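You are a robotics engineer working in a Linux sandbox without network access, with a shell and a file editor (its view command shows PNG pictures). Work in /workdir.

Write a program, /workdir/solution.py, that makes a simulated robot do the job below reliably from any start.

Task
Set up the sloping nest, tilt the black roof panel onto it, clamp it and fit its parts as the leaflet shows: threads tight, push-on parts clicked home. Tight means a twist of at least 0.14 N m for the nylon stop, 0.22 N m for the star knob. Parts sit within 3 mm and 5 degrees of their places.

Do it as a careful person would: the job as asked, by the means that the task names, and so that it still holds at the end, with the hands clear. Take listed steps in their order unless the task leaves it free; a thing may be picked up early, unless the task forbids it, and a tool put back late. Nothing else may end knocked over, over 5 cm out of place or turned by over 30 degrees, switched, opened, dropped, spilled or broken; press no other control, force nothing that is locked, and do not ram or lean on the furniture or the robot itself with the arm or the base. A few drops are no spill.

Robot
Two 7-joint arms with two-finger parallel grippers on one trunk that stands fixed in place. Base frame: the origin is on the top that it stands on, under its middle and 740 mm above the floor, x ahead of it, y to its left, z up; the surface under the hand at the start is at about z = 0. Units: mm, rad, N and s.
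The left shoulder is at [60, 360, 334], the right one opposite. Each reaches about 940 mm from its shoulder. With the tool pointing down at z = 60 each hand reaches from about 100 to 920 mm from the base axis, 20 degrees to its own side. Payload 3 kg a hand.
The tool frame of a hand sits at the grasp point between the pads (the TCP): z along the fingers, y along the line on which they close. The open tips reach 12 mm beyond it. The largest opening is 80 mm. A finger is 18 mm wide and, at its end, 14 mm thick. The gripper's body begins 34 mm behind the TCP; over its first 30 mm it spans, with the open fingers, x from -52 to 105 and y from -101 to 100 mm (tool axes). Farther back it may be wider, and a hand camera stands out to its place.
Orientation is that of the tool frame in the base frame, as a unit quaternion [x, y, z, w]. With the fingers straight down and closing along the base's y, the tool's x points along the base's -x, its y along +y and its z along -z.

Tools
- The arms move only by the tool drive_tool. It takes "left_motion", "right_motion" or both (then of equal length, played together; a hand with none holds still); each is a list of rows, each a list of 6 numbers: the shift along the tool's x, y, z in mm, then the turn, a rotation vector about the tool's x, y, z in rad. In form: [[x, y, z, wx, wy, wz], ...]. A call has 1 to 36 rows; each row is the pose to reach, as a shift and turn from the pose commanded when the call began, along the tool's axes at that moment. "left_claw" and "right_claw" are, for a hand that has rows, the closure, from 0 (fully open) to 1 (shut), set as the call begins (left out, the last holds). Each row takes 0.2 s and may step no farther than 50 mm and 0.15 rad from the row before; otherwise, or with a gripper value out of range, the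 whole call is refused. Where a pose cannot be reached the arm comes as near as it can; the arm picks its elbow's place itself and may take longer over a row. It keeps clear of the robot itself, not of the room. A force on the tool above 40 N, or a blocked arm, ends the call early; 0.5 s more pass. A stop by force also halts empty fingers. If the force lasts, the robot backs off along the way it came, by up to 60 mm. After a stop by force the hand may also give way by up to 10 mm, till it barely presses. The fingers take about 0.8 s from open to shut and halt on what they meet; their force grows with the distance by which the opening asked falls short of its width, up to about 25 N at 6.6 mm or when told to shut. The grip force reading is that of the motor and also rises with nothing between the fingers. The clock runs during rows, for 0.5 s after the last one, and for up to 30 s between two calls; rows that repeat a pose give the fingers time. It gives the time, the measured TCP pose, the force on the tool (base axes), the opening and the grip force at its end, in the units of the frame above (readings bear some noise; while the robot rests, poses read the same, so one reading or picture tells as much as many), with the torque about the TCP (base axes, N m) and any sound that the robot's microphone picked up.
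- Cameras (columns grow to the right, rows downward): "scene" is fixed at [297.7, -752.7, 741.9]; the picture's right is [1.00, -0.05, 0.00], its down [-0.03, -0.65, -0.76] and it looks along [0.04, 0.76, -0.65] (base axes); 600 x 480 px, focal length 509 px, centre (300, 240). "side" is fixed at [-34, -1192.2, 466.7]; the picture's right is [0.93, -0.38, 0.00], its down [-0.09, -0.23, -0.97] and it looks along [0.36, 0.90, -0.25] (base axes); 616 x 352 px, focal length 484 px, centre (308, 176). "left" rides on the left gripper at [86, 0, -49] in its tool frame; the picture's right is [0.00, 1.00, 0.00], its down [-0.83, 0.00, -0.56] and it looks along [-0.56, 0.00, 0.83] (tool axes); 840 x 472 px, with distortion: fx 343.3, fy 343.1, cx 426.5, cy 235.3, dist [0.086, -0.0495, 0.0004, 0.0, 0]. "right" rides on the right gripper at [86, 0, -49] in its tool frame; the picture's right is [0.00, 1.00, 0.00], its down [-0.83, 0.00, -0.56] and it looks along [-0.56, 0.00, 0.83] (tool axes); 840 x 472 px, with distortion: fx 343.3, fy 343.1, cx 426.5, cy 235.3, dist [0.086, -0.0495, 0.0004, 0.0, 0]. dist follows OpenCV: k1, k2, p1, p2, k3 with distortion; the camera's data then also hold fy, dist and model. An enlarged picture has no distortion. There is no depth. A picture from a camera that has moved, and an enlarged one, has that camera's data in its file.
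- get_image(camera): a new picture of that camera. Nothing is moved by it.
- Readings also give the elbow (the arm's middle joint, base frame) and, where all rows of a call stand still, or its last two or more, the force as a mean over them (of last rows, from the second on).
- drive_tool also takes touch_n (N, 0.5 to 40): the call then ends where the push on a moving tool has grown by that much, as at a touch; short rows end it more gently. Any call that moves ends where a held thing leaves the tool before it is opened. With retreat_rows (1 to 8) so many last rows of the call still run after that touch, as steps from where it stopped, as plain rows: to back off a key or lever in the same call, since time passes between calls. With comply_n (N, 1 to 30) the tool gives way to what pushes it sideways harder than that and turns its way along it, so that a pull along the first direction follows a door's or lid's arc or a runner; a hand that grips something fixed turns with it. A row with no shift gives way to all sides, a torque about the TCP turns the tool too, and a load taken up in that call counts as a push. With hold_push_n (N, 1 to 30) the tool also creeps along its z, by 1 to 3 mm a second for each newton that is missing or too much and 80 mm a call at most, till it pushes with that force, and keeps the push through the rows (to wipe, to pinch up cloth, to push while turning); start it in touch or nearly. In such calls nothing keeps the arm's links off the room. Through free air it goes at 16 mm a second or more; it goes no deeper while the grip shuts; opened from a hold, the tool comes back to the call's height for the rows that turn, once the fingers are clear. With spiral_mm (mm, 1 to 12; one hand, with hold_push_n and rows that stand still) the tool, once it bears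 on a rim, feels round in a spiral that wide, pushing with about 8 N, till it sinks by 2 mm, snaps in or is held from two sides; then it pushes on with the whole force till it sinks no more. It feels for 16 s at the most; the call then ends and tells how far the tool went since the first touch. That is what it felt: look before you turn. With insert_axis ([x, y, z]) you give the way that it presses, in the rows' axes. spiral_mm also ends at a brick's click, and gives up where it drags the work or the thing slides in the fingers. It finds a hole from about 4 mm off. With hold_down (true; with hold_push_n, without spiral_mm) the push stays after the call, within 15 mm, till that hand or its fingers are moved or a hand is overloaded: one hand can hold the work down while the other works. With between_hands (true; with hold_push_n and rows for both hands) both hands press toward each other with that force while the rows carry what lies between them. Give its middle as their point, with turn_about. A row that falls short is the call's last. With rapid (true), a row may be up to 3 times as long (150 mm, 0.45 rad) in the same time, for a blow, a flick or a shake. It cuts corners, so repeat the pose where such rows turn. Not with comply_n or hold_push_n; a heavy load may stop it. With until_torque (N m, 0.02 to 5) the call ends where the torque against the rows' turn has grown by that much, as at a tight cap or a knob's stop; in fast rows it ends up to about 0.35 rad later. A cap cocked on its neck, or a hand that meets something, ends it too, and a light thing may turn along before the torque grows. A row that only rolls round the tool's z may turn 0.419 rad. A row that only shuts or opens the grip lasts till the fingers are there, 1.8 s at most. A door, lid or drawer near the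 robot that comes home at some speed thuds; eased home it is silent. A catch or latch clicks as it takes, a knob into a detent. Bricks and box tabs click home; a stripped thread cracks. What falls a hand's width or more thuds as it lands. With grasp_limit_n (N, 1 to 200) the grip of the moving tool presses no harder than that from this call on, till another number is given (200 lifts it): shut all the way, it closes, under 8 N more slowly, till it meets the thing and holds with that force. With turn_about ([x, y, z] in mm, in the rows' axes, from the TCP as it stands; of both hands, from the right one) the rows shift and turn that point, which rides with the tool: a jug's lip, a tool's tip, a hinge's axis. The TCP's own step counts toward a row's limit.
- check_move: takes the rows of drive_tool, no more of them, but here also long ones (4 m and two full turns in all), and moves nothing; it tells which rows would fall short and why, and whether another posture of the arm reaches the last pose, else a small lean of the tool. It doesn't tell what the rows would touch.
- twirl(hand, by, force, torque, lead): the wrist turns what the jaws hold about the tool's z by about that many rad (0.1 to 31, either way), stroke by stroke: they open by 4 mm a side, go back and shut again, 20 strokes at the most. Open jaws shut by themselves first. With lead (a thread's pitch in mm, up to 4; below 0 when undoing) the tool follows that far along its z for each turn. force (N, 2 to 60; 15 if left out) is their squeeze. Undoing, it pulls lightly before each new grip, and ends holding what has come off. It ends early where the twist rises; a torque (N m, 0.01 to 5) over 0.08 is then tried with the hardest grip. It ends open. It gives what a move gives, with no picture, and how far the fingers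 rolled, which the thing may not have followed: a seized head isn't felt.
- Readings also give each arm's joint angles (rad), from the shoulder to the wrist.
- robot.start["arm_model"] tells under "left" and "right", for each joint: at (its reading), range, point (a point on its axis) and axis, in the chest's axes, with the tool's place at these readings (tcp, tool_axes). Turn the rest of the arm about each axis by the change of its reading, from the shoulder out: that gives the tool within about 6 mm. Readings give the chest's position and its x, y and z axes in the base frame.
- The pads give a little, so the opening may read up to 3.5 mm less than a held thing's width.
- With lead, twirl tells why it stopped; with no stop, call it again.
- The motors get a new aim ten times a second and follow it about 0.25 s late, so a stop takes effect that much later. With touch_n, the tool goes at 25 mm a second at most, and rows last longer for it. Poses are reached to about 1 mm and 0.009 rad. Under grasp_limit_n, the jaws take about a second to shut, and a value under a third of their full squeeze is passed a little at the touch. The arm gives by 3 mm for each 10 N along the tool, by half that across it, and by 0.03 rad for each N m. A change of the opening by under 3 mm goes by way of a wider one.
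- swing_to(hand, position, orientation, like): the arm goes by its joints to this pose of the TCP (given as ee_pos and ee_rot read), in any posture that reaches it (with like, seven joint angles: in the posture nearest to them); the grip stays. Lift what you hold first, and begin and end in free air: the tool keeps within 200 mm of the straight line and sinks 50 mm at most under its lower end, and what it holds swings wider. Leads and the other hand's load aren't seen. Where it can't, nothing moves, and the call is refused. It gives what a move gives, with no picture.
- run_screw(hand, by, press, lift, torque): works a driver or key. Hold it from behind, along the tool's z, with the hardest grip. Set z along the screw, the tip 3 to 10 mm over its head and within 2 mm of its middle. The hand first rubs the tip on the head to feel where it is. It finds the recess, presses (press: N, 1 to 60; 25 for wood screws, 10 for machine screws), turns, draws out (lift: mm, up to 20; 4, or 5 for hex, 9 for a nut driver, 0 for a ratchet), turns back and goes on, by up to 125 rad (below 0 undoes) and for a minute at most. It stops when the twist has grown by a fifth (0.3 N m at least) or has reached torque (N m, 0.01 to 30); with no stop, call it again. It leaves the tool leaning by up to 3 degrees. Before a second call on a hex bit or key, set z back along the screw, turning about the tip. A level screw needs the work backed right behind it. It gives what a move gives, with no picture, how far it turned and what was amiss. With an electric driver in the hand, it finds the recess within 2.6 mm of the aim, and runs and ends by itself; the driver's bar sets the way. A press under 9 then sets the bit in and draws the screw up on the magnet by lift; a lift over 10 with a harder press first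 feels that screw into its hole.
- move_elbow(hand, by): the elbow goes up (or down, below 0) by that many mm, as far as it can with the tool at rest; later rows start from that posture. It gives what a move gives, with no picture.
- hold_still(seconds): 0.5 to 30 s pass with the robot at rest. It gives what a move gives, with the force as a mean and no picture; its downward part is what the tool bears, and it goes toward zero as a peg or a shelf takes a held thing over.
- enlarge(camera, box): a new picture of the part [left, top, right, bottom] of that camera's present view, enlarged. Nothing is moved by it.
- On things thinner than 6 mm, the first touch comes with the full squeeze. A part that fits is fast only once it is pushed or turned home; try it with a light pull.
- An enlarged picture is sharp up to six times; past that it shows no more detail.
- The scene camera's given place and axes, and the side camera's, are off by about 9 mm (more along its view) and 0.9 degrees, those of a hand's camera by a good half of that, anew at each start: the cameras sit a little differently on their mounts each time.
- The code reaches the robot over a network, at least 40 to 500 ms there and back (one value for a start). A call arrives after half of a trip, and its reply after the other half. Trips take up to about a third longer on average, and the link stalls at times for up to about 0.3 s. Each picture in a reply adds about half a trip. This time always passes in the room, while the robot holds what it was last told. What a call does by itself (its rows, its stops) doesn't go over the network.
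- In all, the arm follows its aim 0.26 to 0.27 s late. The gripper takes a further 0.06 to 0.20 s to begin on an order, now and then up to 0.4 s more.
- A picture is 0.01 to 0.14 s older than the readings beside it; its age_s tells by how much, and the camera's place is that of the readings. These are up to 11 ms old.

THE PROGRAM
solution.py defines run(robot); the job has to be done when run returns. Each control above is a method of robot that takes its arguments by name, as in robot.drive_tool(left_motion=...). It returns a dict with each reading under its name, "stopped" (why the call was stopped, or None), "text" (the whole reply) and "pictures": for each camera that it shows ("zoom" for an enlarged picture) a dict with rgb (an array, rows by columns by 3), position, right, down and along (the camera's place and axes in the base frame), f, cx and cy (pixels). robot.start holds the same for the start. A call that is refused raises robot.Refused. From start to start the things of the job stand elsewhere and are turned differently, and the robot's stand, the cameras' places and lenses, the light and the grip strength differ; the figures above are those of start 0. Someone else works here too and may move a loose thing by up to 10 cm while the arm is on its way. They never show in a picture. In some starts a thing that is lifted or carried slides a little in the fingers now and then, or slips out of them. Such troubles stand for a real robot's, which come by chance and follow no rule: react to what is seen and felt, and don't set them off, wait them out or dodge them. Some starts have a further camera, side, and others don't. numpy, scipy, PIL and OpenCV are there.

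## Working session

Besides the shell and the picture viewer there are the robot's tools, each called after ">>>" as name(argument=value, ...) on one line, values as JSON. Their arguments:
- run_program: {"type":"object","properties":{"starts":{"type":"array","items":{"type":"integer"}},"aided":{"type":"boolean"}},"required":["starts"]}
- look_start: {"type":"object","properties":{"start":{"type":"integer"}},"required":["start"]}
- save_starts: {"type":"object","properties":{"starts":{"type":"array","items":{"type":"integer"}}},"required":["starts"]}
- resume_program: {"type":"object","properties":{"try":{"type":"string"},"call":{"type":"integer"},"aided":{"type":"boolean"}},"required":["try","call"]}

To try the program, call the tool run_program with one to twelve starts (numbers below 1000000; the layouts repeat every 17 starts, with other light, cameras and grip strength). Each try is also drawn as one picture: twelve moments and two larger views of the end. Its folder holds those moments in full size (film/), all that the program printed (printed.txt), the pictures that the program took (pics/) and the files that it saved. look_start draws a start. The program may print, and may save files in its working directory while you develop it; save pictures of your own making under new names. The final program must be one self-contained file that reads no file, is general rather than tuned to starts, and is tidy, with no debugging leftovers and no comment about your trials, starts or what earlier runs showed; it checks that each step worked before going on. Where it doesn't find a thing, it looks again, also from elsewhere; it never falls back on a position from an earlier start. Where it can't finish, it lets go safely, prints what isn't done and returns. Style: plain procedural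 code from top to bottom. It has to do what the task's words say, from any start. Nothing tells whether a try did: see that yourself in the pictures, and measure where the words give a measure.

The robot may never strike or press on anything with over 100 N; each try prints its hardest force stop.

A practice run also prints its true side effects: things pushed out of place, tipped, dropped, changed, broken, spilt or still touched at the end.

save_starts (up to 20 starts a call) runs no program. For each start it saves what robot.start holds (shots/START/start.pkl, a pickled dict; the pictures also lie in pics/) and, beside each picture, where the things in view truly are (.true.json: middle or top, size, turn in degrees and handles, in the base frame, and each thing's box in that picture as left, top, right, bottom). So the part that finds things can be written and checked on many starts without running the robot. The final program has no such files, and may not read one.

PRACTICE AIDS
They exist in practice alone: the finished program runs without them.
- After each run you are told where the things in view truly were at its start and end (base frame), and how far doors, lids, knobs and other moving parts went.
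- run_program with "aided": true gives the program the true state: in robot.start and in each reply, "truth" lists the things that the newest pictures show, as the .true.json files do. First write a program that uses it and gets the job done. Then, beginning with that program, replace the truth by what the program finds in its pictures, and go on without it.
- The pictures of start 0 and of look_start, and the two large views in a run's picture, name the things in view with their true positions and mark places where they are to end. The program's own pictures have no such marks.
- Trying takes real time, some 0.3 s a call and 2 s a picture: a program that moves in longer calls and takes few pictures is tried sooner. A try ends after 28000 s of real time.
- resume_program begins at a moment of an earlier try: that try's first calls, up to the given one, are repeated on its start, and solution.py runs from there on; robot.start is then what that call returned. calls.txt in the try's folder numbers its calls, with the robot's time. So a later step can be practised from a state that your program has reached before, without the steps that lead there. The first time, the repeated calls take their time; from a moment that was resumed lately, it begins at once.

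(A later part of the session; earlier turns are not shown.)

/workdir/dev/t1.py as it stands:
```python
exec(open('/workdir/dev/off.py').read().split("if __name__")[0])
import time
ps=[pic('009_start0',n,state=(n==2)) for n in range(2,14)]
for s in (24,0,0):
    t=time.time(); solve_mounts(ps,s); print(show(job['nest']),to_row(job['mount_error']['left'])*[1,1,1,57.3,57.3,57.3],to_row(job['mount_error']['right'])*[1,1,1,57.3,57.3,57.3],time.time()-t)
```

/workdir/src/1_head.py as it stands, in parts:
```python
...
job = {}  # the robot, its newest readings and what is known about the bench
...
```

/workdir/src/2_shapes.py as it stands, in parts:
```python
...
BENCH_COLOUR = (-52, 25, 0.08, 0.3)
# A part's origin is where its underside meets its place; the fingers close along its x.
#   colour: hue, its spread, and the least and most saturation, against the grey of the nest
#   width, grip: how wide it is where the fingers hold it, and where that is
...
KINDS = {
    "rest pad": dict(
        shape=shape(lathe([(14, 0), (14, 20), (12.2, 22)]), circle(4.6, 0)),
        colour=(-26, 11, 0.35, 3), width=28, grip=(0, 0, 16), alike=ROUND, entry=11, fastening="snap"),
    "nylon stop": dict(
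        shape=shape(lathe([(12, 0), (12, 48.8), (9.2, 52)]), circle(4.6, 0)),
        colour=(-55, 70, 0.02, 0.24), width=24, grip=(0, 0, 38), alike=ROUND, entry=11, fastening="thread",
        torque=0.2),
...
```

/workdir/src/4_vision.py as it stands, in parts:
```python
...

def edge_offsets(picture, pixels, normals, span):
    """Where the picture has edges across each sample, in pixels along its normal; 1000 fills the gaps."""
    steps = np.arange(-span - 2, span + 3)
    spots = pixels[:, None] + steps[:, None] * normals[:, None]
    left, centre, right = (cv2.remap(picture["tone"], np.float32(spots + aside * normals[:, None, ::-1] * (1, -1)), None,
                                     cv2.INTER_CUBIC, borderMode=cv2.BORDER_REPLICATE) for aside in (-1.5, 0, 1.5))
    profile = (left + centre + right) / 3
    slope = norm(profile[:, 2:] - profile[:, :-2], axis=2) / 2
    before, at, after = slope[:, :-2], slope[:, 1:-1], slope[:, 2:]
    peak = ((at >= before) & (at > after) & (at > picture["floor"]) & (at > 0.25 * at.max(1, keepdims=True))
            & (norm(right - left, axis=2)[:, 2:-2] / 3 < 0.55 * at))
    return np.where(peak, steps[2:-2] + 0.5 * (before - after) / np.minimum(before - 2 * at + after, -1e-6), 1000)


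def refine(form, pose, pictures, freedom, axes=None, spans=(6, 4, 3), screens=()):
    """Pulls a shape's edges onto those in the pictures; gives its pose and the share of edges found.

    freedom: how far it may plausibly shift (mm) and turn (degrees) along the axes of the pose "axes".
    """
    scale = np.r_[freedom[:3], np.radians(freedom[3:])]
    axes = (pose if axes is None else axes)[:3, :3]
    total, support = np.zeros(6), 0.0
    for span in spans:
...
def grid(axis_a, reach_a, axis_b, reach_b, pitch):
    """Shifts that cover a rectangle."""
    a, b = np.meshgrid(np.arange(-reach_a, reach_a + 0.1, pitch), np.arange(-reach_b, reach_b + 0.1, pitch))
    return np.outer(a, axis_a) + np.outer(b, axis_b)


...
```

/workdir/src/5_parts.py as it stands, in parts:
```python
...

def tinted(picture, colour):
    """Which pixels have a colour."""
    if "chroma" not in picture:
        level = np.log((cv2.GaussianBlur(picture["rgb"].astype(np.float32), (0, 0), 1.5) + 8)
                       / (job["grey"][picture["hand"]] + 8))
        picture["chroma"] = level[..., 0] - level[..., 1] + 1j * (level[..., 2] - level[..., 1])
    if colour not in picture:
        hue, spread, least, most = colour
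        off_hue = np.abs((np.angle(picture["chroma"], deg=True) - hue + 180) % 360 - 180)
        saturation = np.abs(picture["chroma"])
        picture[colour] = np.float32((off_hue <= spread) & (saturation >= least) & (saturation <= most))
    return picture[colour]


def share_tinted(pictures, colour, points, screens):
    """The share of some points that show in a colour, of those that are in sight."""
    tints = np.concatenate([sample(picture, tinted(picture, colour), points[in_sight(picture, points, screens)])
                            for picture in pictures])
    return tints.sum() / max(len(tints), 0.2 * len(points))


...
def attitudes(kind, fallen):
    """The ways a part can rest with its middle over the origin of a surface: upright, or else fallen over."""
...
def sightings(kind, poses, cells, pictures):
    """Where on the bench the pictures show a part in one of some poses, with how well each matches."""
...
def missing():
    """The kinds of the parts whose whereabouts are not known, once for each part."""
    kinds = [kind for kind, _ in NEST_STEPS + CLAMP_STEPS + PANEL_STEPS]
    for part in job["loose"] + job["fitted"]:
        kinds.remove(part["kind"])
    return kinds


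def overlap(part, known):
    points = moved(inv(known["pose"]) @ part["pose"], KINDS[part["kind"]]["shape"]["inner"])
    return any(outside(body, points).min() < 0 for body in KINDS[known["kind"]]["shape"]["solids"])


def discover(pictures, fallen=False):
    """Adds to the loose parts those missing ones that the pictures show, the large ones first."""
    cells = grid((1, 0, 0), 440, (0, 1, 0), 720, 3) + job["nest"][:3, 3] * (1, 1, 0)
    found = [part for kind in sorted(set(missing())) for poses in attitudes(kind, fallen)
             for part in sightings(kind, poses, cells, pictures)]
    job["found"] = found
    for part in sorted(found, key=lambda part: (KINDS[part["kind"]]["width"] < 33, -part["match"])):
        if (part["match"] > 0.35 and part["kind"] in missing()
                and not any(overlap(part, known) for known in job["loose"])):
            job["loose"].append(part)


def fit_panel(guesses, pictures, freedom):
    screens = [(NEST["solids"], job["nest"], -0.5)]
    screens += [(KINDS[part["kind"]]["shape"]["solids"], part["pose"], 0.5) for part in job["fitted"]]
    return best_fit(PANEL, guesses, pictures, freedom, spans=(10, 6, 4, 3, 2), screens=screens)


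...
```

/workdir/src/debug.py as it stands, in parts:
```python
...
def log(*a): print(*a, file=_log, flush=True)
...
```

View /workdir/v/a.png

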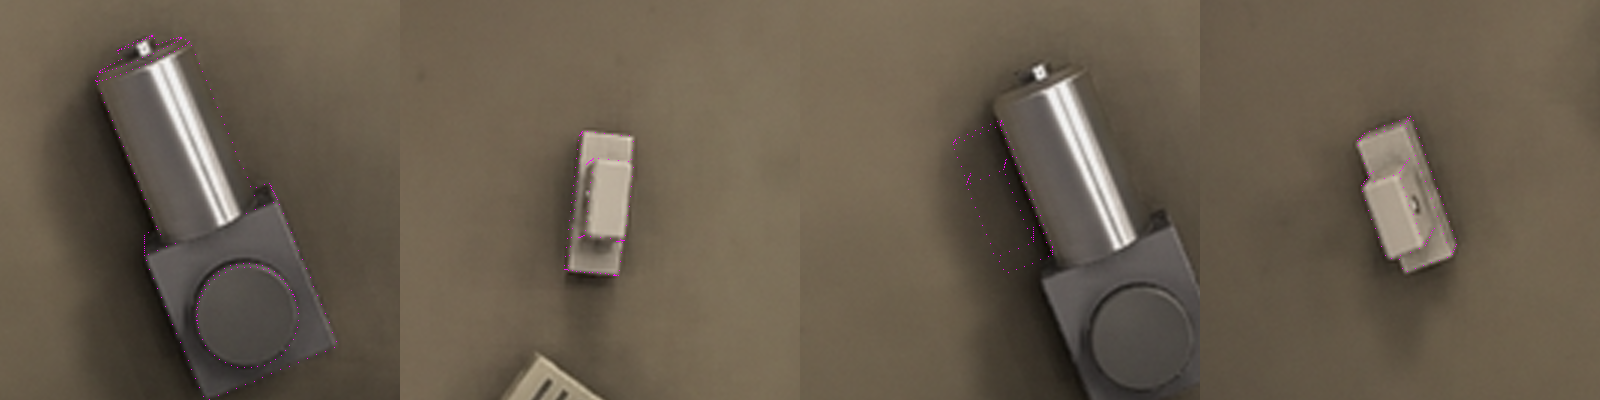

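```bash
cd /workdir && python - <<'EOF'
s=open('src/4_vision.py').read()
a=s.index('def edge_offsets'); b=s.index('def refine')
s=s[:a]+'''def edge_offsets(picture, pixels, normals, span):
    """Where the picture has sharp edges across each sample, in pixels along its normal; 1000 fills the gaps."""
    steps = np.arange(-span - 5, span + 6)
    spots = pixels[:, None] + steps[:, None] * normals[:, None]
    left, centre, right = (cv2.remap(picture["tone"], np.float32(spots + aside * normals[:, None, ::-1] * (1, -1)), None,
                                     cv2.INTER_CUBIC, borderMode=cv2.BORDER_REPLICATE) for aside in (-1.5, 0, 1.5))
    profile = (left + centre + right) / 3
    slope = norm(profile[:, 2:] - profile[:, :-2], axis=2) / 2
    before, at, after = slope[:, 3:-5], slope[:, 4:-4], slope[:, 5:-3]
    peak = ((at >= before) & (at > after) & (at > picture["floor"]) & (at > 0.2 * at.max(1, keepdims=True))
            & (cv2.morphologyEx(slope, cv2.MORPH_TOPHAT, np.ones((1, 7)))[:, 4:-4] > 0.4 * picture["floor"])
            & (norm(right - left, axis=2)[:, 5:-5] / 3 < 0.55 * at))
    return np.where(peak, steps[5:-5] + 0.5 * (before - after) / np.minimum(before - 2 * at + after, -1e-6), 1000)


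'''+s[b:]
open('src/4_vision.py','w').write(s)
EOF
(python dev/t4.py 2 3 5 7 > /tmp/a.txt &  python dev/t4.py 8 11 14 1; wait; cat /tmp/a.txt) | sed -e 's/pad [0-9.]* [01] | //g' -e 's/knob [0-9.]* [01] | //g' -e 's/buffer [0-9.]* [01] | //g'  -e 's/bar [0-9.]* [01] | //g' | cut -c1-150; sed -i 's/for s in (24,0,0)/for s in (36,0)/' dev/t1.py; python dev/t1.py
```

```text
<[395.1 504.7  35.1] [ 0.   0.1 90. ]> 0.9601593948539364 0.5617168335140879
start 8 17.6s missing [] 44
   box 0.84 -1 | motor 0.45 -1 | slider 0.64 1 | slider 0.67 1 | spout 0.66 75 | spout 0.70 1 | stop 0.75 1 | stop 0.80 0
   rej [('nylon stop', 0.4, [578.0, -238.0]), ('rail slider', 0.4, [578.0, -230.0]), ('rail slider', 0.39, [451.0, -254.0]), ('nylon stop', 0.38, [457
<[394.9 405.1  34.8] [-0.   0.2 89.9]> 0.941050438044877 0.5471723575653492
start 11 17.2s missing [] 43
   box 0.79 -1 | motor 0.68 -1 | slider 0.57 1 | slider 0.67 0 | spout 0.57 158 | spout 0.65 0 | stop 0.69 0 | stop 0.70 1
   rej [('rail slider', 0.4, [472.0, -380.0]), ('nylon stop', 0.39, [426.0, -308.0]), ('nylon stop', 0.38, [579.0, -240.0]), ('nylon stop', 0.37, [578
<[344.7 555.2  34.8] [ 0.1  0.1 90. ]> 0.9430984230366235 0.5442244923099475
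start 14 14.7s missing [] 41
   box 0.89 -1 | motor 0.65 -1 | slider 0.68 1 | slider 0.71 1 | spout 0.61 260 | spout 0.62 0 | stop 0.73 0 | stop 0.75 1
   rej [('rail slider', 0.42, [547.0, -70.0]), ('rail slider', 0.41, [390.0, -192.0]), ('rail slider', 0.4, [390.0, -186.0]), ('rail slider', 0.39, [3
<[345.  555.1  34.8] [ 0.   0.2 89.9]> 0.8828232464100305 0.49233428380551203
start 1 12.5s missing [] 32
   box 0.89 -1 | motor 0.55 -1 | slider 0.59 1 | slider 0.60 0 | spout 0.46 1 | spout 0.47 101 | stop 0.59 0 | stop 0.69 1
   rej [('nylon stop', 0.42, [473.0, -210.0]), ('rail slider', 0.39, [479.0, -220.0]), ('rail slider', 0.39, [479.0, -221.0]), ('rail slider', 0.38, [
<[395.3 404.5  34.9] [-0.1  0.1 90. ]> 0.9498711976649918 0.5438224362972208
start 2 15.2s missing [] 44
   box 0.87 -1 | buffer 0.82 2 | motor 0.50 -1 | slider 0.70 0 | slider 0.72 1 | spout 0.56 99 | spout 0.65 0 | stop 0.71 1 | stop 0.76 1
   rej [('rail slider', 0.46, [514.0, -386.0]), ('rail slider', 0.45, [513.0, -363.0]), ('nylon stop', 0.39, [577.0, -240.0]), ('nylon stop', 0.36, [5
<[394.4 505.2  35.1] [-0.   0.1 89.9]> 0.9461632288560173 0.554035130469825
start 3 18.4s missing [] 41
   box 0.80 -1 | motor 0.67 -1 | slider 0.63 1 | slider 0.72 1 | spout 0.65 1 | spout 0.68 103 | stop 0.68 1 | stop 0.77 1
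   rej [('rail slider', 0.54, [608.0, -204.0]), ('rail slider', 0.44, [575.0, -143.0]), ('rail slider', 0.43, [575.0, -143.0]), ('rail slider', 0.39, 
<[394.5 405.8  34.8] [ 0.   0.  90.1]> 0.9060692815359638 0.5166483419225885
start 5 14.0s missing [] 31
   box 0.87 -1 | motor 0.60 -1 | slider 0.62 1 | slider 0.67 1 | spout 0.44 90 | spout 0.65 1 | stop 0.69 1 | stop 0.70 0
   rej [('rail slider', 0.46, [511.0, -384.0]), ('rail slider', 0.38, [506.0, -408.0]), ('motor', 0.38, [531.0, -200.0]), ('rail slider', 0.36, [551.0
<[344.7 554.7  34.9] [ 0.   0.1 90. ]> 0.9511293120834777 0.553903535549944
start 7 15.4s missing [] 43
   box 0.81 -1 | motor 0.50 -1 | slider 0.50 193 | slider 0.79 0 | spout 0.57 62 | spout 0.61 0 | stop 0.72 1 | stop 0.75 1
   rej [('nylon stop', 0.54, [543.0, -154.0]), ('rail slider', 0.5, [450.0, -292.0]), ('rail slider', 0.48, [450.0, -292.0]), ('rail slider', 0.43, [6
<[430.   50.2 112.5] [  0.  -30.    0.1]> [ 0.1  -0.17 -5.72 -0.22 -0.33 -0.02] [0.11 4.64 3.27 0.55 0.28 0.21] 4.682966232299805
<[430.   50.3 112.5] [  0.  -30.    0.1]> [ 0.09 -0.16 -5.71 -0.22 -0.33 -0.02] [0.1  4.63 3.27 0.55 0.28 0.21] 0.6749446392059326
```

```bash
cd /workdir && python - <<'EOF'
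import re
s=open('src/5_parts.py').read()
a=s.index('def tinted'); b=s.index('def share_tinted')
s=s[:a]+'''def tinted(picture, colour):
    """Which pixels have a colour."""
    if "chroma" not in picture:
        level = np.log((cv2.GaussianBlur(picture["rgb"].astype(np.float32), (0, 0), 1.5) + 8)
                       / (job["grey"][picture["hand"]] + 8))
        picture["chroma"] = level[..., 0] - level[..., 1] + 1j * (level[..., 2] - level[..., 1])
        picture["lightness"] = picture["rgb"][..., 1] / (cv2.medianBlur(picture["rgb"][..., 1].copy(), 151) + 1.0)
    if colour not in picture:
        hue, spread, least, most, lightness = colour
        off_hue = np.abs((np.angle(picture["chroma"], deg=True) - hue + 180) % 360 - 180)
        saturation = np.abs(picture["chroma"])
        picture[colour] = np.float32((off_hue <= spread) & (saturation >= least) & (saturation <= most)
                                     & (picture["lightness"] >= lightness))
    return picture[colour]


'''+s[b:]
a=s.index('def discover'); b=s.index('def fit_panel')
s=s[:a]+'''def discover(pictures, fallen=False):
    """Adds to the loose parts those missing ones that the pictures show, the large ones first."""
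    cells = grid((1, 0, 0), 440, (0, 1, 0), 720, 3) + job["nest"][:3, 3] * (1, 1, 0)
    for kind in sorted(set(missing()), key=lambda kind: -KINDS[kind]["width"]):
        found = [part for poses in attitudes(kind, fallen) for part in sightings(kind, poses, cells, pictures)]
        job["found"] = job.get("found", []) + found
        for part in sorted(found, key=lambda part: -part["match"]):
            if part["match"] > 0.38 and kind in missing() and not any(overlap(part, known) for known in job["loose"]):
                job["loose"].append(part)


'''+s[b:]
open('src/5_parts.py','w').write(s)
s=open('src/2_shapes.py').read()
s=s.replace("(-55, 70, 0.02, 0.24)","(-55, 70, 0.02, 0.24, 0.85")
s=re.sub(r"(colour=|BENCH_COLOUR = )\(([-\d.]+, [-\d.]+, [-\d.]+, [-\d.]+)\)",r"\1(\2, 0)",s)
s=s.replace("0.24, 0.85","0.24, 0.85)")
s=s.replace("#   colour: hue, its spread, and the least and most saturation, against the grey of the nest","#   colour: hue and its spread, least and most saturation (against the nest's grey), least lightness")
open('src/2_shapes.py','w').write(s)
EOF
grep -n "olour\|COLOUR" src/2_shapes.py | cut -c1-70
(python dev/t4.py 2 3 5 7 > /tmp/a.txt &  python dev/t4.py 8 11 14 1; wait; cat /tmp/a.txt) | grep -v '^<' | sed -e 's/pad [0-9.]* [01] | //g' -e 's/knob [0-9.]* [01] | //g' -e 's/buffer [0-9.]* [01] | //g'  -e 's/bar [0-9.]* [01] | //g' | cut -c1-150
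```

```text
112:BENCH_COLOUR = (-52, 25, 0.08, 0.3, 0)
115:#   colour: hue and its spread, least and most saturation (against
122:        colour=(-26, 11, 0.35, 3, 0), width=28, grip=(0, 0, 16), a
125:        colour=(-55, 70, 0.02, 0.24, 0.85), width=24, grip=(0, 0, 
130:        colour=(-84, 14, 0.3, 3, 0), width=22, grip=(0, 0, 15), al
134:        colour=(-3, 12, 0.3, 3, 0), width=31.5, grip=(0, 0, 25), a
138:        colour=(-144, 25, 0.3, 3, 0), width=16, grip=(0, 0, 30), a
141:        colour=(-55, 70, 0.02, 0.24, 0.85), width=12, grip=(0, 0, 
145:        colour=(125, 35, 0.15, 3, 0), width=19, grip=(0, 0, 15.5),
151:        colour=(0, 180, 0, 0.13, 0), width=44, grip=(0, -16, 17), 
155:        colour=(-58, 35, 0.08, 0.35, 0), width=34, grip=(0, 0, 16)
start 8 14.1s missing [] 38
   box 0.84 -1 | motor 0.45 -1 | slider 0.64 1 | slider 0.67 1 | spout 0.66 75 | spout 0.70 1 | stop 0.74 0 | stop 0.75 1
   rej []
start 11 14.4s missing [] 38
   box 0.79 -1 | motor 0.68 -1 | slider 0.55 1 | slider 0.67 0 | spout 0.57 158 | spout 0.65 0 | stop 0.72 1 | stop 0.73 0
   rej [('nylon stop', 0.39, [426.0, -308.0])]
start 14 14.0s missing [] 39
   box 0.89 -1 | motor 0.65 -1 | slider 0.65 1 | slider 0.68 1 | spout 0.61 260 | spout 0.62 0 | stop 0.73 0 | stop 0.75 1
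   rej []
start 1 13.1s missing [] 30
   box 0.89 -1 | motor 0.55 -1 | slider 0.59 1 | slider 0.60 0 | spout 0.46 1 | spout 0.47 101 | stop 0.59 0 | stop 0.69 1
   rej []
start 2 13.2s missing [] 35
   box 0.87 -1 | buffer 0.82 2 | motor 0.50 -1 | slider 0.70 0 | slider 0.72 1 | spout 0.56 99 | spout 0.65 0 | stop 0.71 1 | stop 0.76 1
   rej []
start 3 15.2s missing [] 34
   box 0.80 -1 | motor 0.67 -1 | slider 0.63 1 | slider 0.71 1 | spout 0.65 1 | spout 0.68 103 | stop 0.68 1 | stop 0.77 1
   rej []
start 5 13.4s missing [] 30
   box 0.87 -1 | motor 0.60 -1 | slider 0.62 1 | slider 0.67 1 | spout 0.44 90 | spout 0.65 1 | stop 0.69 1 | stop 0.70 0
   rej [('motor', 0.38, [531.0, -200.0])]
start 7 16.0s missing [] 40
   box 0.81 -1 | motor 0.50 -1 | slider 0.56 0 | slider 0.79 0 | spout 0.57 62 | spout 0.61 0 | stop 0.72 1 | stop 0.75 1
   rej []
```

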